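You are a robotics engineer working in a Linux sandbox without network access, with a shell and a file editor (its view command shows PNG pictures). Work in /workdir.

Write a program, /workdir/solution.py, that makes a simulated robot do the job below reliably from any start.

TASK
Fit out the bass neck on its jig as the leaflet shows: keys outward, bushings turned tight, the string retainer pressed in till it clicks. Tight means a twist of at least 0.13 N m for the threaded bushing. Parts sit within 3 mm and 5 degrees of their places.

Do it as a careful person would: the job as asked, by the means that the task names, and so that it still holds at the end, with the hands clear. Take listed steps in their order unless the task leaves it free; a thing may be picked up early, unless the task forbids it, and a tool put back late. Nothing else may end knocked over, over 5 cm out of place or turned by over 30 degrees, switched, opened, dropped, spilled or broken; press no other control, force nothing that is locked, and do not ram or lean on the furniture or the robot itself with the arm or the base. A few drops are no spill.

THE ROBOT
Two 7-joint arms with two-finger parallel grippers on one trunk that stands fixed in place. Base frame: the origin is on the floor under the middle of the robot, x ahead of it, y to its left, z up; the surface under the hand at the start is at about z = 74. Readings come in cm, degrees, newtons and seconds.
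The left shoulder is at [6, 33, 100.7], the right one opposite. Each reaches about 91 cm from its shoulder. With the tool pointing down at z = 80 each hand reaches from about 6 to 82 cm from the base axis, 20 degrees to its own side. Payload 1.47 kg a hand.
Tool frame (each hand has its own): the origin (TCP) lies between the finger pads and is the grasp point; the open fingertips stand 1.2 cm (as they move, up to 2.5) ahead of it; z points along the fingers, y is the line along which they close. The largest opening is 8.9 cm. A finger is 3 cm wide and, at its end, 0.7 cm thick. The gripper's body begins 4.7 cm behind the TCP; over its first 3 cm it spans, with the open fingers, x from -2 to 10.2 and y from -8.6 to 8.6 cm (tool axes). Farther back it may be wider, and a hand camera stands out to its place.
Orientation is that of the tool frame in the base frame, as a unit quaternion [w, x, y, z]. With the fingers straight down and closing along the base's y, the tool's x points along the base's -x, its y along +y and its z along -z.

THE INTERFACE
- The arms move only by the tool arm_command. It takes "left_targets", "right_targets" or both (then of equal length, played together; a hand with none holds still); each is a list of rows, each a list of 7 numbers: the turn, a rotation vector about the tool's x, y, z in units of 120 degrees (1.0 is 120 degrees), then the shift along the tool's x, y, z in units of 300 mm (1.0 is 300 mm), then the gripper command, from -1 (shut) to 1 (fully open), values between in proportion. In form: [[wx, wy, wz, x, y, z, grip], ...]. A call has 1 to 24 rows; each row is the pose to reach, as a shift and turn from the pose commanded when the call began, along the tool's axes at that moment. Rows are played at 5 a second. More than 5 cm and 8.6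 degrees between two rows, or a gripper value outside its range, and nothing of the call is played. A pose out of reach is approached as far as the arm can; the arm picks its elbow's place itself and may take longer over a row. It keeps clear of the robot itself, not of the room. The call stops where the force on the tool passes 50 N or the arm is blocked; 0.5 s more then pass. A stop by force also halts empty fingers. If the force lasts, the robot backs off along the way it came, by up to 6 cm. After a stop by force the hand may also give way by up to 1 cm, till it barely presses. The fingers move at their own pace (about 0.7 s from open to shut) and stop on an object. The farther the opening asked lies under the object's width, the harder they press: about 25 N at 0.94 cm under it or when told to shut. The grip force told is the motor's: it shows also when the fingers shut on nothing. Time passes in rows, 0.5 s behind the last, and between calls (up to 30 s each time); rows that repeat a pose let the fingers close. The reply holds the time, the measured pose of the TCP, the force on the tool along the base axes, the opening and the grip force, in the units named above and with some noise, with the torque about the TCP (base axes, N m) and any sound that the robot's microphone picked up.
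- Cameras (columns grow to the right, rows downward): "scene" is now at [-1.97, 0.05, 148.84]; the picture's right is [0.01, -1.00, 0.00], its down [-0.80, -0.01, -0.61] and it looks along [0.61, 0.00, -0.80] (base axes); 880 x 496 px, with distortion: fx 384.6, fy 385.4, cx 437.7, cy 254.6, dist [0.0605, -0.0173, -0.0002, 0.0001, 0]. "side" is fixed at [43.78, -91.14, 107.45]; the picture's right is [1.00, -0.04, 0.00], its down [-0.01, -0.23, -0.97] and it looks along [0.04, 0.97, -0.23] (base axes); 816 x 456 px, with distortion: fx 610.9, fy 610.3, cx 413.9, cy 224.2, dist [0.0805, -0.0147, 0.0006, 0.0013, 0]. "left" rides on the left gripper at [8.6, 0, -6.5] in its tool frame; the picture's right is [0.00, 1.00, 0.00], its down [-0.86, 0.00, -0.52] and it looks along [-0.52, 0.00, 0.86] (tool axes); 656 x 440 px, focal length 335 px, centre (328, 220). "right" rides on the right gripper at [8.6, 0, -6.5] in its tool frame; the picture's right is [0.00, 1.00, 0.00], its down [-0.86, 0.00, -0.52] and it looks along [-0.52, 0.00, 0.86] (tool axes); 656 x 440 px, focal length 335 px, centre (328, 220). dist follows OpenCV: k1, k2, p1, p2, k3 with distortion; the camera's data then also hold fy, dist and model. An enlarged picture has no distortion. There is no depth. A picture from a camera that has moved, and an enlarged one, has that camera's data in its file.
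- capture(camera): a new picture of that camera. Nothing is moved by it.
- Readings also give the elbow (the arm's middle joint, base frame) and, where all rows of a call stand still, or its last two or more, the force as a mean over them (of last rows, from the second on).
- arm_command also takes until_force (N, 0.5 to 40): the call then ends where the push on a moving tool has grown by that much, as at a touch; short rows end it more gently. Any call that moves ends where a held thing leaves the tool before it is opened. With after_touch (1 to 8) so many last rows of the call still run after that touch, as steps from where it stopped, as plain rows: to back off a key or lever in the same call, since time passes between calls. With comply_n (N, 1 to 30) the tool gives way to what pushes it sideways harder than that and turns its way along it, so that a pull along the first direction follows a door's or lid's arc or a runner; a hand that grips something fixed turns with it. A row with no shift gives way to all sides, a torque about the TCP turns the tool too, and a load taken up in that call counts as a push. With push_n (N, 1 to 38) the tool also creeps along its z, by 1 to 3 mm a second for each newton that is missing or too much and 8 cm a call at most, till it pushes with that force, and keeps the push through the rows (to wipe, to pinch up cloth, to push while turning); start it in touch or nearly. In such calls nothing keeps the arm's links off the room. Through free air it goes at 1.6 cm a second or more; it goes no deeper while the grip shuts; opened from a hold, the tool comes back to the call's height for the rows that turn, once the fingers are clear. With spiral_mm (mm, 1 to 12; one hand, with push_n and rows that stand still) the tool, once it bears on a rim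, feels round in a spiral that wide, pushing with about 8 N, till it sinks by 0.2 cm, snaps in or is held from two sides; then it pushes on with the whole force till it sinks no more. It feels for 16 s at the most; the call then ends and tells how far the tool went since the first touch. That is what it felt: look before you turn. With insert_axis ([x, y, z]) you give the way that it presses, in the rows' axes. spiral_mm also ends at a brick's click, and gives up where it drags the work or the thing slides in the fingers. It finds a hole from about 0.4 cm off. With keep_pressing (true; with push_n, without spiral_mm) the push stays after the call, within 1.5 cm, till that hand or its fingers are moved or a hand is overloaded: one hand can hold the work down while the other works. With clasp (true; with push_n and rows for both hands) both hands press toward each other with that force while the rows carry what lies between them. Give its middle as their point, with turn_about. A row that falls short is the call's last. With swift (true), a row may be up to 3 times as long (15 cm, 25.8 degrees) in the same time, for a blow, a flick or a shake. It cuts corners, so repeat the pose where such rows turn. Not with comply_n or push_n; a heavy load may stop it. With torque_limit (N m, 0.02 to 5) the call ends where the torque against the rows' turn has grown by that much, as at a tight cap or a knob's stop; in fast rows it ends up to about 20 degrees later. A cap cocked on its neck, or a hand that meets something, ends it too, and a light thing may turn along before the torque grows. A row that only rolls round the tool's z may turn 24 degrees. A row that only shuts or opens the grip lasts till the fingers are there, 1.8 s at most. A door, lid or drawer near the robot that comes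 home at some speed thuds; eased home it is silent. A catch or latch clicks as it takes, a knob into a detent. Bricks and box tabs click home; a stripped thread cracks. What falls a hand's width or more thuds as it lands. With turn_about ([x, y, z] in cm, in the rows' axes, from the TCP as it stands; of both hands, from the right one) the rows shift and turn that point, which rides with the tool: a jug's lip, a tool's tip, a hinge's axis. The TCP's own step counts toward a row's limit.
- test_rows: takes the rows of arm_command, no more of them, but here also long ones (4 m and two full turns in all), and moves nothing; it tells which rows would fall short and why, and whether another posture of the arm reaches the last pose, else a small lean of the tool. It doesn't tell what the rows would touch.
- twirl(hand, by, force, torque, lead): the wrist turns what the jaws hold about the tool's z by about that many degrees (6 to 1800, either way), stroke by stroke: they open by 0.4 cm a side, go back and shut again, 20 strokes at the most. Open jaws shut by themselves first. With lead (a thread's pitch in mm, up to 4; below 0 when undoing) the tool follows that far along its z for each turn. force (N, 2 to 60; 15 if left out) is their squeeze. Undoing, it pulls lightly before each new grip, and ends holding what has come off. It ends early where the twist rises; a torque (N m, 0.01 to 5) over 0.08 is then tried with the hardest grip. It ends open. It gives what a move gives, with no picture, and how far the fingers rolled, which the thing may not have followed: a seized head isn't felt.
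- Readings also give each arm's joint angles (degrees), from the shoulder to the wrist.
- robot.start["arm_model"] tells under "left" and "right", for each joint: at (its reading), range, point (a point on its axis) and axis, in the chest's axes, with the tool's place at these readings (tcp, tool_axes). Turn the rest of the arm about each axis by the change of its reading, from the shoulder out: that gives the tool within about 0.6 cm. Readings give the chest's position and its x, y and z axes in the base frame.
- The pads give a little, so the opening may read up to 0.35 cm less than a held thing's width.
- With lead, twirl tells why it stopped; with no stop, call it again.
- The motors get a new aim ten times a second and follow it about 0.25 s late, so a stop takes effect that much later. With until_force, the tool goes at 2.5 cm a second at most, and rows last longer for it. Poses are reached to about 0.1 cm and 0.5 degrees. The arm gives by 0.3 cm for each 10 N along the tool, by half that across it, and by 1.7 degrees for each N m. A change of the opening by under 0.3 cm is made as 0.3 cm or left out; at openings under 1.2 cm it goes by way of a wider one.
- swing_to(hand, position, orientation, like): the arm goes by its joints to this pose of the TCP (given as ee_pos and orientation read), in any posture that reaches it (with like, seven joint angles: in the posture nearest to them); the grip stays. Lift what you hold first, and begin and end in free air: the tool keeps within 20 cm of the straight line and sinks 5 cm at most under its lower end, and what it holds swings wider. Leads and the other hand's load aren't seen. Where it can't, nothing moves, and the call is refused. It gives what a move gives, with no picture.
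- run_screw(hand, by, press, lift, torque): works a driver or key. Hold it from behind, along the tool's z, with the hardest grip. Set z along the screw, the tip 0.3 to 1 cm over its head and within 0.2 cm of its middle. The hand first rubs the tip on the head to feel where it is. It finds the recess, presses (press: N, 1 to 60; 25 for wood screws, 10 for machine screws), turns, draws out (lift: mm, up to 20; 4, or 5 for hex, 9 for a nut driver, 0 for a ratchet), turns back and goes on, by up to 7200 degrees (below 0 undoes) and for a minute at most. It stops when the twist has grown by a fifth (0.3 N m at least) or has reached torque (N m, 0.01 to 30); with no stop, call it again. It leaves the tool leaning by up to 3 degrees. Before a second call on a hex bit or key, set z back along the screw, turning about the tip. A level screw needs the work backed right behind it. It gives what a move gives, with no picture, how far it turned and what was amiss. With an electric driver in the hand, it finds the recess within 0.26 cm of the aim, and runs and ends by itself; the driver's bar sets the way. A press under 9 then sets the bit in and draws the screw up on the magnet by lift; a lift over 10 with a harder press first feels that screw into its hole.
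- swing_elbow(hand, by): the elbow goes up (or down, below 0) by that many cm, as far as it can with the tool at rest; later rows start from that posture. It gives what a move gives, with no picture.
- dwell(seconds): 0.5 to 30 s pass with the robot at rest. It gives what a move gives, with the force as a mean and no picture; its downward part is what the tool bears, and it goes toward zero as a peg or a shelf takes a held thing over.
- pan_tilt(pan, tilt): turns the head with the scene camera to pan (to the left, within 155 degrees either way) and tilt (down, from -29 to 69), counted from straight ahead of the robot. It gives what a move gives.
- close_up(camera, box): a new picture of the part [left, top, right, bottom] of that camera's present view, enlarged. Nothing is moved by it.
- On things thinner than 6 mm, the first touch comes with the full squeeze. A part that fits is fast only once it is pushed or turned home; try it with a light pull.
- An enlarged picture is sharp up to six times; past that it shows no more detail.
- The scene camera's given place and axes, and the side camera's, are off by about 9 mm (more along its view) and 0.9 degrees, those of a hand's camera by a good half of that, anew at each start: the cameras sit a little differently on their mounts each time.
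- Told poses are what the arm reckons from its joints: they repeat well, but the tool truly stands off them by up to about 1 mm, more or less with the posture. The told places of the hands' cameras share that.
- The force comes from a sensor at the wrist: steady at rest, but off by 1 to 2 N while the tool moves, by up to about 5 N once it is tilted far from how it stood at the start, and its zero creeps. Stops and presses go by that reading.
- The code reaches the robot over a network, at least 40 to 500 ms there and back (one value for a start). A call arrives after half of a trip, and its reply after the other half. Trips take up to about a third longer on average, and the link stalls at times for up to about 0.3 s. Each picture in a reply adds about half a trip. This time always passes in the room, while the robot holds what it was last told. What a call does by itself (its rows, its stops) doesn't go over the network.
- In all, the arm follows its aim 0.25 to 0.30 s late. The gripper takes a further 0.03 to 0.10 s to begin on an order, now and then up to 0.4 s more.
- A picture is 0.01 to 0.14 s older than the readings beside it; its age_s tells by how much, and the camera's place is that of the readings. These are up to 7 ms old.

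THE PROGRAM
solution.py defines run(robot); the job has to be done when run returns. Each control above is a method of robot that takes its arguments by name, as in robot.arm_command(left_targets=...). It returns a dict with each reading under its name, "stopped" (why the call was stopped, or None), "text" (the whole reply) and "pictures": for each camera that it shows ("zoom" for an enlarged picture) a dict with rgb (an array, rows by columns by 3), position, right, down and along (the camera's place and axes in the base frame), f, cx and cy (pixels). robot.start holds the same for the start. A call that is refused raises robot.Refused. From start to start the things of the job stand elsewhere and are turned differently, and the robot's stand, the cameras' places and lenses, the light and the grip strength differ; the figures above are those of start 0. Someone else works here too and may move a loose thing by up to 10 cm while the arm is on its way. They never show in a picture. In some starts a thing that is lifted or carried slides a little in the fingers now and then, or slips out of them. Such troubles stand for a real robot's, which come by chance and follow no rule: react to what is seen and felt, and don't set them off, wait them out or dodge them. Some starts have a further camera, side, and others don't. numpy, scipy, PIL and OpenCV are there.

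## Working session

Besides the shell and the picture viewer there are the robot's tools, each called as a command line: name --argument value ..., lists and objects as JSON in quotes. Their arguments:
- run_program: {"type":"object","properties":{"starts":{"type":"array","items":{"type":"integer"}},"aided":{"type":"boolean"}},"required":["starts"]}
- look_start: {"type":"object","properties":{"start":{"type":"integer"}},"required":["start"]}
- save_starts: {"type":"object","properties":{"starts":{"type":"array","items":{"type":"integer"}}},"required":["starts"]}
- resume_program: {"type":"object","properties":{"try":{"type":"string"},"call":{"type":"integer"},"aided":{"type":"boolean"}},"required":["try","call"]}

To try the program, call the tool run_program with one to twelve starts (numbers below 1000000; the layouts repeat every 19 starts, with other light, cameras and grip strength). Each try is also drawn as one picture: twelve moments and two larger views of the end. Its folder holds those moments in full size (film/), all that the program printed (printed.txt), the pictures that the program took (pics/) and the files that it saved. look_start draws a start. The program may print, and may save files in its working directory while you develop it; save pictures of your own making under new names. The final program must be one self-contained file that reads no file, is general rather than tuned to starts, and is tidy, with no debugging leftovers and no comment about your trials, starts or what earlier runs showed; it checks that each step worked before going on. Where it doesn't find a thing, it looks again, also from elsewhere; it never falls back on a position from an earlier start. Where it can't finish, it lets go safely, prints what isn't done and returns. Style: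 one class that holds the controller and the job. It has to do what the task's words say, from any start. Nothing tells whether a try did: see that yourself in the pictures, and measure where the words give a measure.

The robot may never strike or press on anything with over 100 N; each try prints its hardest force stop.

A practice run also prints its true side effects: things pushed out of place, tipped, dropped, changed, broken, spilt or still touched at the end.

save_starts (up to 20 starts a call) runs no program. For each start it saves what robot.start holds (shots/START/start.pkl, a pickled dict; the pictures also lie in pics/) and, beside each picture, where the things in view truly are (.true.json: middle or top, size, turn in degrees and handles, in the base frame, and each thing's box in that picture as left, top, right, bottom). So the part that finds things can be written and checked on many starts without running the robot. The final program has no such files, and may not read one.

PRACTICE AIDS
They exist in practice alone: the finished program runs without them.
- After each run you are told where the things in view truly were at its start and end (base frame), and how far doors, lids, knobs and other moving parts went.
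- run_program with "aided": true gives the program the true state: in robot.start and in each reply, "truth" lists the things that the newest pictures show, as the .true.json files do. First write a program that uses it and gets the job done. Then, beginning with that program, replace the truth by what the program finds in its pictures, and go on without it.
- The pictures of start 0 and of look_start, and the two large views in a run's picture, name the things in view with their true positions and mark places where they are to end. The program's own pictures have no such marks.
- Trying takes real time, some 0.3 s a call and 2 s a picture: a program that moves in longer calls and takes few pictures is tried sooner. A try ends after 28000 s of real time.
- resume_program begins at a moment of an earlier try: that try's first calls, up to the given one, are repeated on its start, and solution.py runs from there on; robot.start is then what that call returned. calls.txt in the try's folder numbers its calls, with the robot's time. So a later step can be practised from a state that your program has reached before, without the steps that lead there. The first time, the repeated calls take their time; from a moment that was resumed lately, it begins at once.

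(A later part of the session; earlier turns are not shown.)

run_program --starts '[7,17,4,6,1]'

```text
start 7: the program ran to its end; ended at 1197 s after 432 calls; force stops 0; side effects: none; picture: runs/020_start7/film.png
truly, at the start (base frame, cm): machine head middle [60.1, 20.3, 76.4], turned 16.0 degrees; machine head middle [53.3, 2.7, 76.4], turned -1.0 degrees; machine head middle [61.5, -3.1, 76.4], turned 159.0 degrees; machine head middle [60.8, 7.0, 76.4], turned -75.0 degrees; bass neck middle [86.3, -5.7, 75.0], turned -82.0 degrees; bone nut middle [64.4, -22.6, 74.6], turned 70.0 degrees; threaded bushing middle [62.1, 13.3, 74.8], turned 74.0 degrees; threaded bushing middle [53.0, -26.2, 74.8], turned 142.0 degrees; threaded bushing middle [63.6, -9.6, 74.8], turned 151.0 degrees; threaded bushing middle [59.8, -15.6, 75.6], turned 73.0 degrees; string retainer middle [55.8, -6.5, 74.8], turned -100.0 degrees; bushing board middle [58.5, -22.7, 74.9], turned -90.0 degrees; burnt valve middle [60.8, 54.0, 79.2], turned -90.0 degrees
truly, at the end (base frame, cm): machine head middle [75.9, 18.5, 77.6], turned 90.0 degrees; machine head middle [61.1, 12.8, 76.4], turned -92.0 degrees; machine head middle [75.9, 13.6, 77.6], turned 90.0 degrees; machine head middle [66.7, 20.7, 76.7], turned -108.0 degrees; bass neck middle [73.0, -3.4, 77.3], turned -73.0 degrees; bone nut middle [64.4, -22.6, 74.6], turned 70.0 degrees; threaded bushing middle [60.3, 6.0, 74.8], turned 60.0 degrees; threaded bushing middle [53.0, -26.2, 74.8], turned 142.0 degrees; threaded bushing middle [63.6, -9.6, 74.8], turned 151.0 degrees; threaded bushing middle [59.8, -15.6, 75.6], turned 73.0 degrees; string retainer middle [55.8, -6.5, 74.8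], turned -100.0 degrees; burnt valve middle [60.8, 54.0, 79.2], turned -90.0 degrees; valve holder middle [60.8, 54.0, 74.9], turned -90.0 degrees; power lead middle [62.5, -46.2, 74.2]; patch lead middle [62.3, -54.7, 74.3]; bushing board middle [58.5, -22.7, 74.9], turned -90.0 degrees
real 1147s ck: neither hand can get at the neck|neck: neither hand can get at the neck|neck: neither hand can get at the neck|neck: neither hand can get at the neck|neck: neither hand can get at the neck|neck: neither hand can get at the neck|neck: neither hand can get at the neck|neck: neither hand can get at the neck|Not done: neck, bushing 1, tightening 1, bushing 2, tightening 2, bushing 3, tightening 3,

start 17: the program ran to its end; ended at 1173 s after 388 calls; force stops 0; side effects: none; picture: runs/020_start17/film.png
truly, at the start (base frame, cm): machine head middle [38.0, 17.6, 76.4], turned -2.0 degrees; machine head middle [38.0, 33.4, 76.4], turned 74.0 degrees; machine head middle [51.6, 28.1, 76.4], turned 69.0 degrees; machine head middle [36.6, -2.9, 76.4], turned 59.0 degrees; bass neck middle [62.7, 11.3, 75.0], turned -87.0 degrees; bone nut middle [42.0, 11.5, 74.6], turned 15.0 degrees; threaded bushing middle [59.5, -16.8, 74.8], turned 60.0 degrees; threaded bushing middle [45.3, -25.3, 74.8], turned 136.0 degrees; threaded bushing middle [61.7, -28.0, 74.8], turned 135.0 degrees; threaded bushing middle [44.6, 3.4, 74.8], turned -99.0 degrees; string retainer middle [32.1, -26.4, 74.8], turned 47.0 degrees; bushing board middle [38.3, -22.5, 74.9], turned -90.0 degrees; power lead middle [42.5, -46.2, 74.2]; power plug middle [53.7, -44.1, 74.5], turned 90.0 degrees; power plug middle [53.7, -48.3, 74.5], turned 90.0 degrees
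truly, at the end (base frame, cm): machine head middle [46.7, 18.5, 77.6], turned -91.0 degrees; machine head middle [55.9, 13.5, 77.6], turned 89.0 degrees; machine head middle [55.9, 18.5, 77.6], turned 89.0 degrees; machine head middle [46.7, 13.6, 77.6], turned -90.0 degrees; bass neck middle [51.4, -2.2, 77.6], turned -90.0 degrees; bone nut middle [51.4, 8.8, 78.7], turned 90.0 degrees; threaded bushing middle [53.8, 18.5, 78.0], turned 131.0 degrees; threaded bushing middle [48.8, 13.5, 78.0], turned 134.0 degrees; threaded bushing middle [53.8, 13.5, 78.0], turned -166.0 degrees; threaded bushing middle [48.8, 18.5, 78.0], turned -105.0 degrees; string retainer middle [51.4, 11.1, 78.1], turned -179.0 degrees; burnt valve middle [40.8, 54.0, 79.2], turned -90.0 degrees; power lead middle [42.5, -46.2, 74.2]; valve holder middle [40.8, 54.0, 74.9], turned -90.0 degrees; patch lead middle [42.3, -54.7, 74.3]; power lead middle [42.5, -63.4, 74.2]
real 948s The neck is fitted out.

start 4: the program ran to its end; ended at 1186 s after 327 calls; force stops 0; side effects: none; picture: runs/020_start4/film.png
truly, at the start (base frame, cm): machine head middle [45.0, 18.5, 76.4], turned 161.0 degrees; machine head middle [59.6, 24.8, 76.4], turned -148.0 degrees; machine head middle [52.4, -2.2, 76.4], turned -95.0 degrees; machine head middle [43.2, -16.5, 76.4], turned -178.0 degrees; bass neck middle [77.1, -2.1, 75.0], turned -96.0 degrees; bone nut middle [67.8, -1.3, 74.6], turned -17.0 degrees; threaded bushing middle [51.8, -10.0, 74.8], turned 148.0 degrees; threaded bushing middle [43.4, -37.1, 74.8], turned 152.0 degrees; threaded bushing middle [45.6, -2.1, 74.8], turned 36.0 degrees; threaded bushing middle [66.4, -11.1, 74.8], turned 128.0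 degrees; string retainer middle [46.0, -7.7, 74.8], turned -157.0 degrees; bushing board middle [48.3, -27.5, 74.9], turned -90.0 degrees; burnt valve middle [50.8, 49.0, 79.2], turned -90.0 degrees; valve holder middle [50.8, 49.0, 74.9], turned -90.0 degrees
truly, at the end (base frame, cm): machine head middle [65.9, 13.5, 77.6], turned 89.0 degrees; machine head middle [56.7, 13.5, 77.6], turned -91.0 degrees; machine head middle [56.7, 8.6, 77.6], turned -91.0 degrees; machine head middle [65.9, 8.5, 77.6], turned 89.0 degrees; bass neck middle [61.5, -7.2, 77.6], turned -90.0 degrees; bone nut middle [61.5, 3.8, 78.7], turned -90.0 degrees; threaded bushing middle [58.8, 8.5, 78.0], turned 133.0 degrees; threaded bushing middle [63.8, 8.5, 78.0], turned -169.0 degrees; threaded bushing middle [58.8, 13.5, 78.0], turned 12.0 degrees; threaded bushing middle [63.8, 13.5, 78.0], turned -167.0 degrees; string retainer middle [61.4, 6.1, 78.1], turned 168.0 degrees; burnt valve middle [50.8, 49.0, 79.2], turned -90.0 degrees; valve holder middle [50.8, 49.0, 74.9], turned -90.0 degrees; power lead middle [52.5, -51.2, 74.2]; bushing board middle [48.3, -27.5, 74.9], turned -90.0 degrees; patch lead middle [52.3, -59.7, 74.3]
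real 904s The neck is fitted out.

start 6: the program ran to its end; ended at 1230 s after 371 calls; force stops 0; side effects: none; picture: runs/020_start6/film.png
truly, at the start (base frame, cm): machine head middle [39.8, 15.6, 76.4], turned 24.0 degrees; machine head middle [47.5, 23.6, 76.4], turned -69.0 degrees; machine head middle [44.8, 31.4, 76.4], turned -106.0 degrees; machine head middle [48.6, -7.2, 76.4], turned 128.0 degrees; bass neck middle [74.7, -3.5, 75.0], turned -85.0 degrees; bone nut middle [37.7, -26.1, 74.6], turned -132.0 degrees; threaded bushing middle [43.0, -1.1, 74.8], turned -83.0 degrees; threaded bushing middle [36.1, -38.3, 74.8], turned -58.0 degrees; threaded bushing middle [40.8, -9.1, 74.8], turned 153.0 degrees; threaded bushing middle [48.6, 4.5, 74.8], turned -39.0 degrees; string retainer middle [63.7, -24.4, 74.8], turned -166.0 degrees; bushing board middle [43.3, -27.5, 74.9], turned -90.0 degrees; burnt valve middle [45.8, 49.0, 79.2], turned -90.0 degrees; valve holder middle [45.8, 49.0, 74.9], turned -90.0 degrees
truly, at the end (base frame, cm): machine head middle [60.9, 13.5, 77.6], turned 89.0 degrees; machine head middle [51.7, 13.5, 77.6], turned -91.0 degrees; machine head middle [51.7, 8.6, 77.6], turned -91.0 degrees; machine head middle [60.9, 8.5, 77.6], turned 89.0 degrees; bass neck middle [56.4, -7.2, 77.6], turned -90.0 degrees; bone nut middle [56.4, 3.8, 78.7], turned -90.0 degrees; threaded bushing middle [58.8, 13.5, 78.0], turned -107.0 degrees; threaded bushing middle [58.8, 8.5, 78.0], turned 14.0 degrees; threaded bushing middle [53.8, 8.5, 78.0], turned 133.0 degrees; threaded bushing middle [53.8, 13.5, 78.0], turned -47.0 degrees; string retainer middle [56.4, 6.1, 78.1], turned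 136.0 degrees; burnt valve middle [45.8, 49.0, 79.2], turned -90.0 degrees; valve holder middle [45.8, 49.0, 74.9], turned -90.0 degrees; power lead middle [47.5, -51.2, 74.2]; bushing board middle [43.3, -27.5, 74.9], turned -90.0 degrees; patch lead middle [47.3, -59.7, 74.3]
real 932s head 1: the head has moved|tightening 4: the bushing did not turn down tight|The neck is fitted out.

start 1: the program ran to its end; ended at 1266 s after 385 calls; force stops 0; side effects: none; picture: runs/020_start1/film.png
truly, at the start (base frame, cm): machine head middle [54.5, 28.4, 76.4], turned 121.0 degrees; machine head middle [46.9, 13.3, 76.4], turned 82.0 degrees; machine head middle [53.3, 1.8, 76.4], turned -98.0 degrees; machine head middle [44.2, 2.0, 76.4], turned 81.0 degrees; bass neck middle [78.3, -3.8, 75.0], turned -98.0 degrees; bone nut middle [68.6, -13.7, 74.6], turned -3.0 degrees; threaded bushing middle [54.5, -28.1, 74.8], turned -57.0 degrees; threaded bushing middle [67.6, -28.6, 74.8], turned 3.0 degrees; threaded bushing middle [45.0, -10.9, 74.8], turned -85.0 degrees; threaded bushing middle [54.8, -13.6, 74.8], turned -106.0 degrees; string retainer middle [41.5, -31.0, 74.8], turned -127.0 degrees; bushing board middle [48.3, -27.5, 74.9], turned -90.0 degrees; power lead middle [52.5, -51.2, 74.2]; power plug middle [63.7, -49.1, 74.5], turned 90.0 degrees; power plug middle [63.7, -53.3, 74.5], turned 90.0 degrees; patch lead middle [52.3, -59.7, 74.3]
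truly, at the end (base frame, cm): machine head middle [65.9, 13.5, 77.6], turned 89.0 degrees; machine head middle [56.7, 8.6, 77.6], turned -91.0 degrees; machine head middle [56.7, 13.5, 77.6], turned -90.0 degrees; machine head middle [65.9, 8.5, 77.6], turned 89.0 degrees; bass neck middle [61.4, -7.2, 77.6], turned -90.0 degrees; bone nut middle [61.4, 3.8, 78.7], turned 90.0 degrees; threaded bushing middle [58.8, 8.5, 78.0], turned -46.0 degrees; threaded bushing middle [63.8, 8.5, 78.0], turned 14.0 degrees; threaded bushing middle [63.8, 13.5, 78.0], turned -46.0 degrees; threaded bushing middle [58.8, 13.5, 78.0], turned -106.0 degrees; string retainer middle [61.4, 6.1, 78.1], turned 180.0 degrees; burnt valve middle [50.8, 49.0, 79.2], turned -90.0 degrees; valve holder middle [50.8, 49.0, 74.9], turned -90.0 degrees; power lead middle [52.5, -51.2, 74.2]; bushing board middle [48.3, -27.5, 74.9], turned -90.0 degrees; patch lead middle [52.3, -59.7, 74.3]
real 970s The neck is fitted out.
```

```bash
cd /workdir; grep -v "^#\|^   fit\|^    " runs/020_start7/log.txt | cut -c1-150 | head -60; ./lg 20:7 "fit_neck" 190 | head -70
```

```text
== find_jig () call 0
   jig [(array([71.26, 16.03]), -89.97, array([-0.1 , -0.48,  0.35,  0.17, -0.14, -0.19])), (array([71.25, 16.08]), -89.9, array([ 0.02,  0.12, -0.39,
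== fit_head ((-2.5, -2.5),) call 24
== survey () call 24
   things [('neck', [83.7, 12.4], -81), ('board', [58.5, -22.7], 90), ('head', [59.4, 22.4], 15), ('head', [62.7, 7.5], -75), ('head', [60.7, -5.1], 1
   plan head fit left w 0.9 o 2.3 lean 0 roll 0 to [68.75 18.53 75.2 ] tilt 0 0.1s
   best inspect head [39, 41] sup 0.89 ev 87 [62.76  7.53 74.  ] yaw -74.7 tilt 0 d [-0.02  0.09  0.    0.    0.    0.25]
   plan head fit left w 0.9 o 2.3 lean 0 roll 0 to [68.75 18.53 75.2 ] tilt 0 0.0s
   best sight_held head [49] sup 0.88 ev 31 [68.76 18.61 76.61] yaw -89.8 tilt 0 d [-0.07 -0.    0.02 -0.   -0.24  0.1 ]
   -> lower 0.038
== fit_head ((-2.5, 2.5),) call 52
   plan head fit left w 0.9 o 2.3 lean 0 roll 0 to [73.75 18.53 75.2 ] tilt 0 0.1s
   best inspect head [55, 57] sup 0.84 ev 73 [59.52 22.39 74.  ] yaw 16.4 tilt 0 d [0.09 0.   0.   0.   0.   1.43]
   plan head fit left w 0.9 o 2.3 lean 0 roll 0 to [73.75 18.53 75.2 ] tilt 0 0.0s
   best sight_held head [65] sup 0.86 ev 26 [73.79 18.44 76.58] yaw 89.6 tilt 0 d [ 0.03 -0.    0.02  0.03 -0.04  0.21]
   -> lower -0.032
== fit_head ((2.5, -2.5),) call 68
   plan bushing move left w 1.7 o 2.7 lean 0 roll 0 to [60.26  6.02 74.  ] tilt 0 0.7s
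   best inspect bushing [71, 73] sup 0.94 ev 42 [62.03 13.41 74.  ] yaw 14.0 tilt 0 d [-0.02  0.05  0.    0.    0.    4.04]
   plan bushing move left w 1.7 o 2.7 lean 0 roll 0 to [60.26  6.02 74.  ] tilt 0 0.7s
   -> lower 0.001
   plan head fit left w 0.9 o 2.3 lean 0 roll 0 to [68.76 13.53 75.2 ] tilt 0 0.1s
   best inspect head [86, 88] sup 0.82 ev 67 [53.26  4.85 74.  ] yaw -1.2 tilt 0 d [ 0.08  0.11  0.    0.    0.   -1.18]
   plan head fit left w 0.9 o 2.3 lean 0 roll 0 to [68.76 13.53 75.2 ] tilt 0 0.1s
head 3: the head has moved
== fit_head ((2.5, -2.5),) call 92
== survey () call 92
   things [('neck', [83.7, 12.4], -81), ('board', [58.5, -22.7], 90), ('head', [54.7, 10.7], 0), ('head', [60.7, -5.1], 160), ('bushing', [53.1, -26.1
   plan head fit left w 0.9 o 2.3 lean 0 roll 0 to [68.76 13.53 75.2 ] tilt 0 0.1s
   best inspect head [106, 108] sup 0.90 ev 86 [54.8 10.8 74. ] yaw 0.6 tilt 0 d [0.12 0.07 0.   0.   0.   0.55]
   plan head fit left w 0.9 o 2.3 lean 0 roll 0 to [68.76 13.53 75.2 ] tilt 0 0.1s
   best sight_held head [116] sup 0.85 ev 28 [68.81 13.54 76.57] yaw -89.8 tilt 1 d [-0.   -0.01  0.02  0.19 -0.48 -0.11]
   -> lower -0.012
== fit_head ((2.5, 2.5),) call 119
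   plan head fit left w 0.9 o 2.3 lean 0 roll 0 to [73.76 13.53 75.2 ] tilt 0 0.1s
   best inspect head [122, 124] sup 0.89 ev 83 [60.67 -4.94 74.  ] yaw 159.2 tilt 0 d [ 0.08 -0.19  0.    0.    0.   -0.83]
   plan head fit left w 0.9 o 2.3 lean 0 roll 0 to [73.76 13.53 75.2 ] tilt 0 0.0s
   best sight_held head [132] sup 0.88 ev 27 [73.68 13.47 76.6 ] yaw 89.0 tilt 0 d [ 0.    0.01 -0.01 -0.06 -0.3   1.03]
   -> lower -0.012
== fit_neck () call 135
   best inspect neck [138, 141] sup 0.86 ev 176 [83.89 12.41 74.  ] yaw -82.2 tilt 0 d [ 0.01  0.18  0.    0.    0.   -1.24]
   plan neck fit right w 4.8 o 6.8 lean 32 roll 10 to [71.26 16.03 76.6 ] tilt 0 0.5s
   best inspect neck [156, 160] sup 0.82 ev 160 [84.69 12.38 74.  ] yaw -96.6 tilt 0 d [-0.06  0.79 -0.    0.    0.   -0.32]
   plan neck fit right w 4.8 o 6.8 lean 41 roll 9 to [71.26 16.03 76.6 ] tilt 0 0.5s
neck: the neck is not properly in the fingers
   -> lower 0.267
== fit_neck () call 171
== survey () call 171
   things [('neck', [86.3, 12.0], -102), ('board', [58.5, -22.7], 90), ('bushing', [63.6, -9.6], 30), ('bushing', [53.1, -26.1], 30), ('bushing', [60.
   plan neck fit right w 4.8 o 6.8 lean 40 roll 5 to [71.26 16.03 76.6 ] tilt 0 0.8s
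   best inspect neck [192, 196] sup 0.84 ev 171 [86.26 12.1  74.  ] yaw -102.1 tilt 0 d [-0.06 -0.09  0.    0.    0.   -0.05]
   plan neck fit right w 4.8 o 6.8 lean 40 roll 5 to [71.26 16.03 76.6 ] tilt 0 0.9s
   best sight_held neck [204] sup 0.96 ev 66 [86.27 12.21 75.82] yaw -102.1 tilt 3 d [ 0.54  0.26 -0.48 -1.97  2.36 -0.51]
   SLID [ 0.54  0.26 -0.48] [-1.97  2.36 -0.51]
neck: the neck is not properly in the fingers
== fit_neck () call 206
== survey () call 206
   best inspect neck [231, 233] sup 0.42 ev -35 [67.66 13.79 78.3 ] yaw -74.6 tilt 0 d [0.12 0.04 0.   0.   0.   0.41]
   best fit_anyhow neck [231, 233, 235] sup 0.86 ev 262 [67.79 14.06 77.83] yaw -73.3 tilt 5 d [ 0.24  0.16 -0.47  1.82  5.13 -1.24]
   best fit_anyhow neck [231, 233, 235] sup 0.87 ev 268 [67.79 14.06 77.83] yaw -73.3 tilt 5 d [-0.6  -0.01 -0.   -0.02 -0.01  0.01]
== fit_neck () call 135
 best inspect neck [138, 141] sup 0.86 ev 176 [83.89 12.41 74. ] yaw -82.2 tilt 0 d [ 0.01 0.18 0 0. 0 -1.24]
#146 295s drag_nearer<fit_neck r n=20 {'uf': 35} [ 79.98 -12.38 80.86] yaw 173.5 tilt 30.1 w 0.00 F [-0.1, 0.5, -0.5] 
 fit check_seated head [150, 152] sup 0.81 ev 59 [68.77 18.56 75.2 ] yaw -89.7 tilt 0 d [-0.03 0.01 0 0.05 -0.26 0.29]
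 fit check_seated head [150, 152] sup 0.83 ev 64 [73.73 18.49 75.19] yaw 90.3 tilt 0 d [-0.03 0.03 -0.01 -0.07 0.48 0.28]
 fit check_seated head [150, 152] sup 0.85 ev 69 [68.75 13.53 75.18] yaw -89.5 tilt 0 d [ 0 -0.01 -0.02 -0.04 0.15 0.5 ]
 fit check_seated head [150, 152] sup 0.85 ev 74 [73.76 13.5 75.16] yaw 89.9 tilt 0 d [-0.02 0 -0.04 -0.09 -0.1 -0.11]
 plan neck fit right w 4.8 o 6.8 lean 32 roll 10 to [71.26 16.03 76.6 ] tilt 0 0.5s
 best inspect neck [156, 160] sup 0.82 ev 160 [84.69 12.38 74. ] yaw -96.6 tilt 0 d [-0.06 0.79 0 0 0. -0.32]
 plan neck fit right w 4.8 o 6.8 lean 41 roll 9 to [71.26 16.03 76.6 ] tilt 0 0.5s
 fit take neck [164] sup 0.91 ev 100 [84.72 12.4 74. ] yaw -96.6 tilt 0 d [-0.02 0.03 0 0. 0 -0.08]
#165 335s move<take r n=2 {'uf': 5} [82.08 -6.19 77.28] yaw -104.6 tilt 41.3 w 6.79 F [-0.2, 0.4, -0.3] 
#166 337s grip<take r n=2 [82.05 -6.2 77.37] yaw -104.1 tilt 41.3 w 5.05 F [-0.1, 0.6, 1.7] 
neck: the neck is not properly in the fingers
#167 338s move<carry r n=4 [82.07 -6.18 79.04] yaw -103.8 tilt 41.0 w 4.84 F [1.3, -0.1, -3.7] 
#168 340s move<lower r n=2 [82.13 -6.17 78.78] yaw -103.8 tilt 41.2 w 4.84 F [2.3, -0.1, -3.9] 
#169 342s move<lower r n=9 {'uf': 4} [82.15 -6.12 77.65] yaw -103.7 tilt 41.2 w 4.84 F [2.3, 0.1, -3.2] r8 TOUCH
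 -> lower 0.267
#170 343s grip<release r n=2 [82.11 -6.12 77.65] yaw -104.7 tilt 41.5 w 5.89 F [-0.1, -0.1, -0.5] 
== fit_neck () call 171
== survey () call 171
 things [('neck', [86.3, 12.0], -102), ('board', [58.5, -22.7], 90), ('bushing', [63.6, -9.6], 30), ('bushing', [53.1, -26.1], 30), ('bushing', [60.3, 6.0], 0), ('bushing', [59.7, -15.6], 30
 fit check_seated head [186, 188] sup 0.82 ev 61 [68.78 18.53 75.22] yaw -89.8 tilt 0 d [0 0.02 0.02 -0.08 -0.27 0.16]
 fit check_seated head [186, 188] sup 0.83 ev 64 [73.73 18.47 75.23] yaw 90.3 tilt 1 d [-0.06 0.02 0.03 0.23 0.45 0.27]
 fit check_seated head [186, 188] sup 0.81 ev 61 [68.75 13.48 75.21] yaw -89.8 tilt 0 d [ 0.05 -0.01 0.01 -0.09 -0.1 0.17]
 fit check_seated head [186, 188] sup 0.87 ev 79 [73.76 13.48 75.19] yaw 90.0 tilt 0 d [-0.05 0 -0.01 -0.16 0 -0.01]
 plan neck fit right w 4.8 o 6.8 lean 40 roll 5 to [71.26 16.03 76.6 ] tilt 0 0.8s
 best inspect neck [192, 196] sup 0.84 ev 171 [86.26 12.1 74. ] yaw -102.1 tilt 0 d [-0.06 -0.09 0 0. 0 -0.05]
 plan neck fit right w 4.8 o 6.8 lean 40 roll 5 to [71.26 16.03 76.6 ] tilt 0 0.9s
 fit take neck [200] sup 0.91 ev 102 [86.35 12.19 74. ] yaw -102.1 tilt 0 d [-0.11 0.07 0 0. 0 -0.08]
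#201 422s move<take r n=2 {'uf': 5} [81.89 -7.59 77.1 ] yaw -106.0 tilt 40.6 w 6.79 F [-0.1, 0.0, -0.7] 
#202 424s grip<take r n=2 [81.9 -7.63 77.13] yaw -105.5 tilt 40.7 w 4.99 F [2.8, 0.2, -0.5] 
#203 426s move<take r n=3 [81.84 -7.64 78.12] yaw -105.2 tilt 40.4 w 4.96 F [1.8, -0.8, -4.8] 
 fit sight_held neck [204] sup 0.77 ev 41 [86.21 12.18 75.14] yaw -102.2 tilt 1 d [ 0.07 0.14 0 0 0 1.13]
 best sight_held neck [204] sup 0.96 ev 66 [86.27 12.21 75.82] yaw -102.1 tilt 3 d [ 0.54 0.26 -0.48 -1.97 2.36 -0.51]
 SLID [ 0.54 0.26 -0.48] [-1.97 2.36 -0.51]
#205 428s move<carry r n=10 [73.84 -4.81 87.16] yaw -96.9 tilt 38.7 w 0.00 F [-0.6, 0.2, -0.7] r7 the held thing left the tool
neck: the neck is not properly in the fingers
#206 429s grip<release r n=2 [73.86 -4.81 87.16] yaw -96.8 tilt 38.6 w 0.99 F [0.1, 0.2, -0.6] 
== fit_neck () call 206
== survey () call 206
 best inspect neck [231, 233] sup 0.42 ev -35 [67.66 13.79 78.3 ] yaw -74.6 tilt 0 d [0.12 0.04 0 0. 0 0.41]
 fit inspect neck [231, 233, 235] sup 0.44 ev -44 [67.8 13.86 78.3 ] yaw -73.5 tilt 0 d [-0.03 0.16 0 0. 0 1.08]
 best fit_anyhow neck [231, 233, 235] sup 0.86 ev 262 [67.79 14.06 77.83] yaw -73.3 tilt 5 d [ 0.24 0.16 -0.47 1.82 5.13 -1.24]
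 best fit_anyhow neck [231, 233, 235] sup 0.87 ev 268 [67.79 14.06 77.83] yaw -73.3 tilt 5 d [-0.6 -0.01 0 -0.02 -0.01 0.01]
 things [('board', [58.5, -22.7], 90), ('bushing', [63.6, -9.6], 30), ('bushing', [53.1, -26.1], 30), ('bushing', [60.3, 6.0], 0), ('bushing', [59.7, -15.6], 50), ('nut', [64.4, -22.5], 70),
neck: neither hand can get at the neck
== fit_neck () call 235
== survey () call 235
 best inspect neck [259, 261] sup 0.49 ev -5 [67.68 14.06 78.3 ] yaw -73.4 tilt 0 d [-0.14 0.13 0 0. 0 1.55]
 fit inspect neck [259, 261, 263] sup 0.41 ev -63 [67.7 14.03 78.3 ] yaw -73.3 tilt 0 d [0.03 0.02 0 0. 0 0.15]
 best fit_anyhow neck [259, 261, 263] sup 0.86 ev 266 [67.74 14.05 77.84] yaw -73.3 tilt 5 d [ 0.24 0.11 -0.46 1.81 5.16 -1.23]
 best fit_anyhow neck [259, 261, 263] sup 0.86 ev 267 [67.74 14.05 77.84] yaw -73.3 tilt 5 d [-0.6 0 0 -0.01 0 0 ]
 things [('board', [58.5, -22.7], 90), ('bushing', [63.6, -9.6], 30), ('bushing', [53.1, -26.1], 20), ('bushing', [60.3, 6.0], 0), ('bushing', [59.8, -15.6], 30), ('nut', [64.4, -22.5], 70),
neck: neither hand can get at the neck
== fit_neck () call 263
== survey () call 263
 best inspect neck [287, 289] sup 0.46 ev -15 [67.67 14.04 78.3 ] yaw -73.4 tilt 0 d [-0.12 0.12 0 0. 0 1.57]
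 fit inspect neck [287, 289, 291] sup 0.43 ev -50 [67.66 14.02 78.3 ] yaw -73.3 tilt 0 d [ 0.01 -0.02 0 0. 0 0.13]
 best fit_anyhow neck [287, 289, 291] sup 0.88 ev 275 [67.77 14.07 77.84] yaw -73.3 tilt 5 d [ 0.23 0.14 -0.46 1.78 5.15 -1.2 ]
 best fit_anyhow neck [287, 289, 291] sup 0.88 ev 277 [67.77 14.07 77.84] yaw -73.3 tilt 5 d [-0.6 0 0 0 0. 0 ]
 things [('board', [58.5, -22.7], 90), ('bushing', [63.6, -9.6], 30), ('bushing', [53.1, -26.1], 20), ('bushing', [60.3, 6.0], 0), ('bushing', [59.7, -15.6], 50), ('nut', [64.4, -22.5], 70),
neck: neither hand can get at the neck
== fit_neck () call 291
== survey () call 291
 best inspect neck [315, 317] sup 0.41 ev -40 [67.64 13.96 78.3 ] yaw -74.6 tilt 0 d [-0.06 0.07 0 0. 0 0.39]
 fit inspect neck [315, 317, 319] sup 0.41 ev -65 [67.74 14.04 78.3 ] yaw -73.4 tilt 0 d [-0.05 0.12 0 0. 0 1.25]
 best fit_anyhow neck [315, 317, 319] sup 0.88 ev 276 [67.77 14.08 77.82] yaw -73.3 tilt 5 d [ 0.22 0.14 -0.48 1.82 5.09 -1.23]
 best fit_anyhow neck [315, 317, 319] sup 0.87 ev 275 [67.76 14.07 77.82] yaw -73.3 tilt 5 d [-0.6 -0.01 0 -0.02 -0.01 0.01]
 things [('board', [58.5, -22.7], 90), ('bushing', [63.6, -9.6], 30), ('bushing', [53.1, -26.1], 20), ('bushing', [60.3, 6.0], 0), ('bushing', [59.8, -15.6], 30), ('nut', [64.4, -22.5], 70),
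```

```bash
cd /workdir; ./lg 20:6 "start_bushing (4" 230 | grep -v "fit insert\|best sight" | sed '/fit_nut/,$d' | tail -32
```

```text
#264 881s move<lower l n=16 {'uf': 8} [58.86 8.48 83.31] yaw 179.7 tilt 0.3 w 1.68 F [-0.4, -0.6, 0.3] r6 TOUCH
 -> lower 2.601
#265 882s move<insert l n=2 [58.83 8.47 84.33] yaw 179.7 tilt 0.2 w 1.68 F [-0.2, -0.7, 0.2] 
 fit sight_held bushing [266] sup 0.72 ev 6 [58.85 8.45 80.84] yaw 90.0 tilt 0 d [-0.01 0 0. 0 0 -0.29]
 SLID [-0.12 -0.01 0 ] [ 0.36 -3.86 -0.3 ]
#267 884s move<lower l n=2 [58.69 8.51 84. ] yaw -179.9 tilt 3.7 w 1.68 F [-0.1, -0.8, 0.5] 
#268 886s move<lower l n=16 {'uf': 8} [58.68 8.48 83.35] yaw -179.9 tilt 3.7 w 1.68 F [-0.9, -0.5, 1.6] r6 TOUCH
 -> lower 2.646
#269 887s move<insert l n=2 [58.7 8.47 84.23] yaw -179.9 tilt 3.7 w 1.68 F [-0.4, -0.7, 0.4] 
 fit sight_held bushing [270] sup 0.95 ev 12 [58.85 8.46 80.75] yaw 90.3 tilt 0 d [0 0 0 0. 0 0.12]
#271 888s move<lower l n=2 [58.68 8.52 83.82] yaw 179.5 tilt 4.3 w 1.68 F [-0.1, -0.8, 0.4] 
#272 890s move<lower l n=16 {'uf': 8} [58.66 8.5 83.33] yaw 179.6 tilt 4.3 w 1.68 F [-0.1, -0.9, 0.7] r5 TOUCH
 -> lower 2.628
#273 891s move<insert l n=2 [58.63 8.54 84.31] yaw 179.6 tilt 4.3 w 1.68 F [0.0, -0.5, 0.3] 
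 fit sight_held bushing [274] sup 0.96 ev 12 [58.81 8.52 80.83] yaw 89.7 tilt 0 d [-0.01 0 0 0 0 0.07]
#275 893s move<lower l n=2 [58.68 8.61 83.84] yaw -179.9 tilt 3.7 w 1.68 F [-0.4, -0.7, 0.6] 
#276 896s move<lower l n=16 {'uf': 8} [58.66 8.55 81.27] yaw -179.9 tilt 3.7 w 1.68 F [-1.7, -1.3, 0.5] r13 TOUCH
 -> lower 0.565
#277 898s grip<release l n=2 [58.72 8.57 81.26] yaw -179.9 tilt 3.8 w 2.73 F [-0.2, -0.5, 0.8] 
== tighten_bushing (4,) call 277
#278 899s move<tighten_bushing l n=2 {'uf': 5} [58.85 8.51 81.25] yaw -180.0 tilt 0.5 w 2.73 F [-0.4, -0.9, 0.7] 
#279 959s tighten_bushing<work twirl l n=0 {'by': 1800, 'force': 15, 'torque': 0.19, 'lead': 0.9} [58.81 8.48 81.22] yaw -30.9 tilt 0.4 w 2.65 F [-0.3, -1.0, 0.3] 
 {'fingers rolled': 1110.0, 'strokes': 7}
#280 995s tighten_bushing<work twirl l n=0 {'by': 1800, 'force': 15, 'torque': 0.19, 'lead': 0.9} [58.74 8.5 81.55] yaw 83.2 tilt 0.6 w 0.90 F [0.7, -2.0, 0.6] the grip shut on nothing
 {'fingers rolled': 246.0, 'strokes': 3}
 best tighten_bushing bushing [281] sup 0.94 ev 3 [58.81 8.52 77.42] yaw 132.2 tilt 0 d [ 0.01 0.02 0.2 0 0. 19.04]
tightening 4: the bushing did not turn down tight
== tighten_bushing (4,) call 282
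#285 1003s move<tighten_bushing l n=2 {'uf': 5} [58.8 8.55 80.91] yaw 162.3 tilt 0.1 w 2.77 F [-0.4, -0.9, 0.3] 
#286 1059s tighten_bushing<work twirl l n=0 {'by': 1800, 'force': 15, 'torque': 0.19, 'lead': 0.9} [58.79 8.48 80.77] yaw 104.4 tilt 0.5 w 2.65 F [-0.3, -1.0, 0.5] the twist at the wrist rose to the torque asked for
 {'fingers rolled': 835.0, 'strokes': 7}
 best tighten_bushing bushing [287] sup 0.95 ev 14 [58.77 8.53 77.19] yaw 133.9 tilt 0 d [ 0.03 0.02 -0.03 0 0. -0.48]
```

```bash
cd /workdir && wc -l src/*.py solution.py && cat build.sh && ls runs | tail -8 && cat src/a_geometry.py src/b_shapes.py
```

```text
    98 src/a_geometry.py
   190 src/b_shapes.py
   274 src/c_vision.py
    84 src/c_zgrasps.py
   196 src/d_motion.py
   108 src/e_finding.py
   326 src/f_handling.py
   147 src/g_job.py
  1507 solution.py
  2930 total
#!/bin/sh
# build.sh [dev files]: solution.py = src/*.py + the dev files given
cd /workdir; cat src/*.py "$@" > solution.py; cat src/*.py > lib.py; python3 -c "import solution"
017_start18
018_start7
019_start7
020_start1
020_start17
020_start4
020_start6
020_start7
"""Fit out a bass neck on its jig: machine heads, neck, bushings, nut and string retainer.

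Lengths are in cm, angles in degrees, and poses are 4 x 4 matrices. Every part has a small edge
model. The hand cameras are calibrated on the jig, parts are found by matching their models to
the pictures, and each part is measured again in the fingers before it is put in.
"""
from collections import Counter
from contextlib import suppress
from functools import partial
from itertools import islice, product
from types import SimpleNamespace

import cv2
import numpy as np
from numpy.linalg import inv, norm
from scipy import fft
from scipy.optimize import least_squares
from scipy.spatial import ConvexHull, KDTree
from scipy.spatial.transform import Rotation

TABLE = 74.0
HANDS = ("left", "right")
SIDE = {"left": 1, "right": -1}
OTHER = {"left": "right", "right": "left"}
SHOULDER = {hand: np.array([6, 33 * SIDE[hand], 100.7]) for hand in HANDS}
KEEP_OFF = 10.0  # the least level distance of a wrist or hand camera from the other shoulder
WIDE_OPEN = 8.88
FREE_AIR = 14.0  # the TCP's height over the table at which the fingers clear all the work
TWIST = 0.19  # the twist in N m at which a bushing counts as tight, with a margin over the 0.13 asked for
SWAY = 0.08  # how far the tool may truly stand off its told place
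GIVE = 0.03  # how far the arm gives along the tool for each newton


# ---------------------------------------------------------------------------------- poses

def pose(x=0.0, y=0.0, z=0.0, yaw=0.0, pitch=0.0, roll=0.0):
    result = np.eye(4)
    result[:3, :3] = Rotation.from_euler("ZYX", [yaw, pitch, roll], degrees=True).as_matrix()
    result[:3, 3] = x, y, z
    return result


def step(vector):
    """The pose given by a shift and a rotation vector."""
    result = np.eye(4)
    result[:3, :3] = cv2.Rodrigues(np.radians(np.asarray(vector[3:], float)))[0]
    result[:3, 3] = vector[:3]
    return result


def between(a, b):
    """The shift and rotation vector that lead from pose a to pose b, in the axes of a."""
    change = inv(a) @ b
    return np.r_[change[:3, 3], Rotation.from_matrix(change[:3, :3]).as_rotvec(degrees=True)]


def apply(frame, points):
    return np.asarray(points, float) @ frame[:3, :3].T + frame[:3, 3]


def moved(frame, x=0.0, y=0.0, z=0.0):
    """The pose shifted along the base axes."""
    result = frame.copy()
    result[:3, 3] += x, y, z
    return result


def at_height(frame, z):
    return moved(frame, z=z - frame[2, 3])


def downward(x, y, z, yaw):
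    """A tool pose with the fingers down; at yaw 0 the camera is on the robot's side."""
    return pose(x, y, z, yaw, pitch=180)


def yaw_of(frame):
    return np.degrees(np.arctan2(-frame[0, 1], frame[1, 1]))


def tilt_of(frame):
    """How far a thing's z is off the vertical."""
    return angle(frame[:3, 2], [0, 0, 1])


def wrap(angle, period=360):
    return (angle + period / 2) % period - period / 2


def angle(a, b):
    return np.degrees(np.arccos(np.clip(np.dot(a, b) / norm(a) / norm(b), -1, 1)))


def apart(a, b):
    """The level distance of two poses."""
    return norm(a[:2, 3] - b[:2, 3])


# --------------------------------------------------------------------------------- shapes

def circle(radius, x=0.0, y=0.0, count=24):
    turn = np.arange(count) * 2 * np.pi / count
    return np.c_[x + radius * np.sin(turn), y + radius * np.cos(turn)]


def hexagon(across_flats):
    return circle(across_flats / np.sqrt(3), count=6)


def rectangle(length, width, x=0.0, y=0.0):
    return np.array([[-1, -1], [1, -1], [1, 1], [-1, 1]]) * [length / 2, width / 2] + [x, y]


def level(outline, *heights):
    """The corners of an outline at each of the heights."""
    return np.vstack([np.c_[outline, np.full(len(outline), z)] for z in heights])


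def make_shape(solids, loops=(), lines=(), spacing=0.25, creases=True):
    """Sample the edges of convex solids, and of loops and lines drawn on their top faces."""
    edges = []
    for corners in solids:
        hull = ConvexHull(corners)
        for face, neighbours in enumerate(hull.neighbors):
            for corner, other in enumerate(neighbours):
                normals = hull.equations[[face, other], :3]
                if face < other and angle(*normals) > 2:
                    edges.append((*corners[np.delete(hull.simplices[face], corner)], *normals))
    up = np.array([0.0, 0.0, 1.0])
    for loop in loops:
        edges += [(a, b, up, up) for a, b in zip(loop, np.roll(loop, -1, axis=0))]
    for line in lines:
        edges += [(a, b, up, up) for a, b in zip(line[:-1], line[1:])]
    samples = []
    for a, b, first, second in edges:
        a, b = np.array(a, float), np.array(b, float)
        count = int(np.ceil(norm(b - a) / spacing))
        crisp = creases and not 1 < angle(first, second) < 35
        samples += [(*(a + (b - a) * (i + 0.5) / count), *(b - a) / norm(b - a), *first, *second,
                     crisp, norm(b - a) / count) for i in range(count)]
    samples = np.array(samples)
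    planes = [np.unique(ConvexHull(corners).equations.round(4), axis=0) for corners in solids]
    return SimpleNamespace(points=samples[:, 0:3], tangents=samples[:, 3:6], planes=planes,
                           normals=samples[:, 6:12].reshape(-1, 2, 3), crisp=samples[:, 12] > 0,
                           lengths=samples[:, 13], solids=solids, corners=np.vstack(solids))


# The jig and the neck have their origin amid the four pockets or holes, with x toward the heel.
POSTS = [(-2.5, -2.5), (-2.5, 2.5), (2.5, -2.5), (2.5, 2.5)]
PLATE_TOP, POCKET_FLOOR = 1.7, 1.2
BODY_TOP, POST_TOP, BARREL = 1.4, 4.88, 0.79
HEADSTOCK_TOP, SLOT_FLOOR, FRETBOARD_TOP = 1.41, 1.48, 2.12
NECK_SEAT = POCKET_FLOOR + BODY_TOP
RETAINER_HOLE, NUT_SLOT, NECK_BALANCE, CRADLE = 4.91, 7.22, 17.3, 39.0


def jig_shape():
    solids = [level(rectangle(11.97, 9.18), 0, PLATE_TOP), level(rectangle(37.2, 7.54, 24.4), 0, 1.2),
              level(rectangle(3.96, 6.3, CRADLE), 1.2, NECK_SEAT),
              *(level(rectangle(3.96, 0.7, CRADLE, y), 1.2, 3.45) for y in (-3.43, 3.43))]
    pockets = [level(rectangle(3.08, 2.48, x, y), PLATE_TOP) for x, y in POSTS]
    screws = [level(circle(0.33, x, y, 12), 1.3) for x in (7.9, 42.02) for y in (-2.78, 2.78)]
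    return make_shape(solids, pockets + screws, spacing=0.4)


def neck_shape():
    frets = 7.58 + 53.32 * (1 - 2 ** (-np.arange(19) / 12))
    fretboard = np.array([(7.56, -2.19), (43, -2.74), (43, 2.74), (7.56, 2.19)])
    half = np.array([(-6.4, 2.4), (-6.35, 2.8), (-6.05, 3.22), (-4.6, 4.06), (-3.7, 4.31), (3.6, 4.08),
                     (4.4, 3.86), (5, 3.38), (6, 2.3)])
    solids = [level(np.r_[half, half * [1, -1]], 0, 1.38), level(fretboard, 1.45, FRETBOARD_TOP),
              level(rectangle(0.54, 4.38, 6.62), 1.45, FRETBOARD_TOP)]
    holes = [level(circle(0.74, x, y, 20), HEADSTOCK_TOP) for x, y in POSTS]
    holes.append(level(circle(0.21, RETAINER_HOLE, 0, 10), HEADSTOCK_TOP))
    dots = [level(circle(0.325, frets[n - 1:n + 1].mean(), y, 10), FRETBOARD_TOP)
            for n, y in ((3, 0), (5, 0), (7, 0), (9, 0), (12, -0.9), (12, 0.9), (15, 0), (17, 0))]
    wires = [[(x + side, -1.9, 2.17), (x + side, 1.9, 2.17)] for x in frets[1:] for side in (-0.105, 0.105)]
    return make_shape(solids, holes + dots, wires, spacing=0.5)


def head_shape():
    """A machine head: origin under the post, key along -y."""
    turn = np.arange(28) * 2 * np.pi / 28
    radius = 1.207 - 0.065 * np.cos(2 * turn) - 0.064 * np.cos(3 * turn)
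    face, rim = (np.c_[r * np.sin(turn), -4.189 - r * np.cos(turn)] for r in (radius, radius + 0.167))
    body = np.r_[level(rectangle(2.98, 2.39), 0.15), level(rectangle(2.93, 2.35), 1.37)]
    cap = np.r_[level(circle(0.453), 4.758), level(circle(0.358), POST_TOP)]
    shaft = level(circle(0.298, 0, 0.975, 16), -3.3, -1.0)[:, [0, 2, 1]]
    key = np.r_[level(face, 0.72, 1.226), level(rim, 0.97, 1.032)]
    slot = [[(x, -0.3, POST_TOP), (x, 0.3, POST_TOP)] for x in (-0.06, 0.06)]
    return make_shape([body, level(circle(0.673), 1.0, 1.8), level(circle(0.45), 1.0, 4.76), cap, shaft, key],
                      lines=slot)


def bushing_shape():
    """A bushing: origin under the barrel, two flats facing x."""
    return make_shape([level(circle(0.652), 0, BARREL), level(circle(1.064), BARREL, 0.911),
                       np.r_[level(hexagon(1.716), 0.911, 1.495), level(hexagon(1.58), 1.6)]],
                      [level(hexagon(0.851), 1.6)], spacing=0.2)


def nut_shape():
    marks = [[(-0.25, y + side, 1.2), (0.25, y + side, 1.2)]
             for y in (-1.65, -0.55, 0.55, 1.65) for side in (-0.13, 0.13)]
    return make_shape([level(rectangle(0.6, 4.4), 0, 1.2)], lines=marks, spacing=0.2)


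def retainer_shape():
    """The string retainer: origin in the middle of its head, pin along -z."""
    return make_shape([np.r_[level(circle(0.8), -0.35, 0.3), level(circle(0.7), -0.4, 0.4)],
                       level(circle(0.5), -0.7, -0.4),
                       np.r_[level(circle(0.2, count=12), -1.5, -0.7), level(circle(0.12, count=12), -1.6)]],
                      spacing=0.12, creases=False)


SHAPES = {"jig": jig_shape(), "neck": neck_shape(), "head": head_shape(), "bushing": bushing_shape(),
          "nut": nut_shape(), "retainer": retainer_shape(),
          "board": make_shape([level(rectangle(21, 4), 0, 0.8)], spacing=0.5)}
WORK_AREA = np.array([(-29, -20.5, 0), (51, 25, 0)])  # the bench round the jig, in the jig's axes


def settled(kind, frame):
    """The pose raised or lowered so that the thing lies on the table."""
    lowest = apply(frame, SHAPES[kind].corners)[:, 2].min() if tilt_of(frame) > 1 else frame[2, 3]
    return moved(frame, z=TABLE - lowest)


def loose_kind(kind, count, least, turn, symmetry, span, usual=((0, 0),), fallen=(), tint=None):
    """What the search needs to know of a kind of thing.

    These are: how many there are, the least score of a match, the step of the turns to try, the
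    turn that leaves it looking the same, the height of a close picture, the (pitch, roll) of the
    ways that it lies as a rule and after a fall, and the mix of log colours that marks it out.
    """
    usual, fallen = ([settled(kind, pose(pitch=pitch, roll=roll)) for pitch, roll in ways] for ways in (usual, fallen))
    return SimpleNamespace(count=count, least=least, turn=turn, symmetry=symmetry, span=span, usual=usual,
                           restings=usual + fallen, tint=tint)


LOOSE = {"neck": loose_kind("neck", 1, 0.45, 3, 360, 20),
         "board": loose_kind("board", 1, 0.7, 3, 180, 20),
         "head": loose_kind("head", 4, 0.4, 5, 360, 12,
                            fallen=[(90, 0), (-90, 0), (106, 0), (-106, 0), (0, -90), (0, -102), (0, 140)]),
         "bushing": loose_kind("bushing", 4, 0.4, 10, 60, 5, fallen=[(110, 0), (180, 0), (63, 0)], tint=(0.7, 0.3, -1)),
         "nut": loose_kind("nut", 1, 0.36, 5, 180, 6, fallen=[(90, 0), (180, 0)], tint=(0, 0, 1)),
         "retainer": loose_kind("retainer", 1, 0.33, 10, 10, 5, [(90, 0), (180, 0), (62, 0)], tint=(0, -1.3, 0))}
LEVELS = (0, 1.4, 4.3)  # the heights of the table, the jig and the fitted neck


def points_of(thing):
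    return apply(thing.pose, SHAPES[thing.kind].points)


def on_table(thing):
    return abs(settled(thing.kind, thing.pose)[2, 3] - thing.pose[2, 3]) < 0.3


def head_seat(x, y):
    return pose(x, y, POCKET_FLOOR, 0 if y < 0 else 180)


def seated_heads(jig):
    """Points on the four machine heads as they are to sit in the jig."""
    return np.vstack([apply(jig @ head_seat(x, y), SHAPES["head"].points) for x, y in POSTS])


CAMERA_MOUNT = pose(8.63, 0, -6.48, pitch=-31.15) @ pose(yaw=90)


def tip_ahead(opening):
    """How far the fingertips stand ahead of the TCP."""
    return np.interp(opening, [0, 1.07, 2.2, 3.6, 5.28, 7.08, 8.87], [2.45, 2.5, 2.48, 2.39, 2.2, 1.79, 1.2])


def hand_boxes(opening):
    """The hand as boxes (low corner, high corner) in the tool frame, the fingers first."""
    tip, inner = tip_ahead(opening), opening / 2
    boxes = []
    for half, thickness, near, far in ((1.5, 0.75, 0, 3.5), (0.9, 1.4, 0.75, 3.5), (1.5, 3, 3.5, 5), (1.5, 4.2, 5, 8)):
        boxes += [[(-half, inner, tip - far), (half, inner + thickness, tip - near)],
                  [(-half, -inner - thickness, tip - far), (half, -inner, tip - near)]]
    return np.array(boxes + [[(-2, -5, -12), (10.5, 5, -4.7)]])


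def box_planes(low, high):
    return np.c_[np.r_[np.eye(3), -np.eye(3)], np.r_[-np.asarray(high), low]]
```

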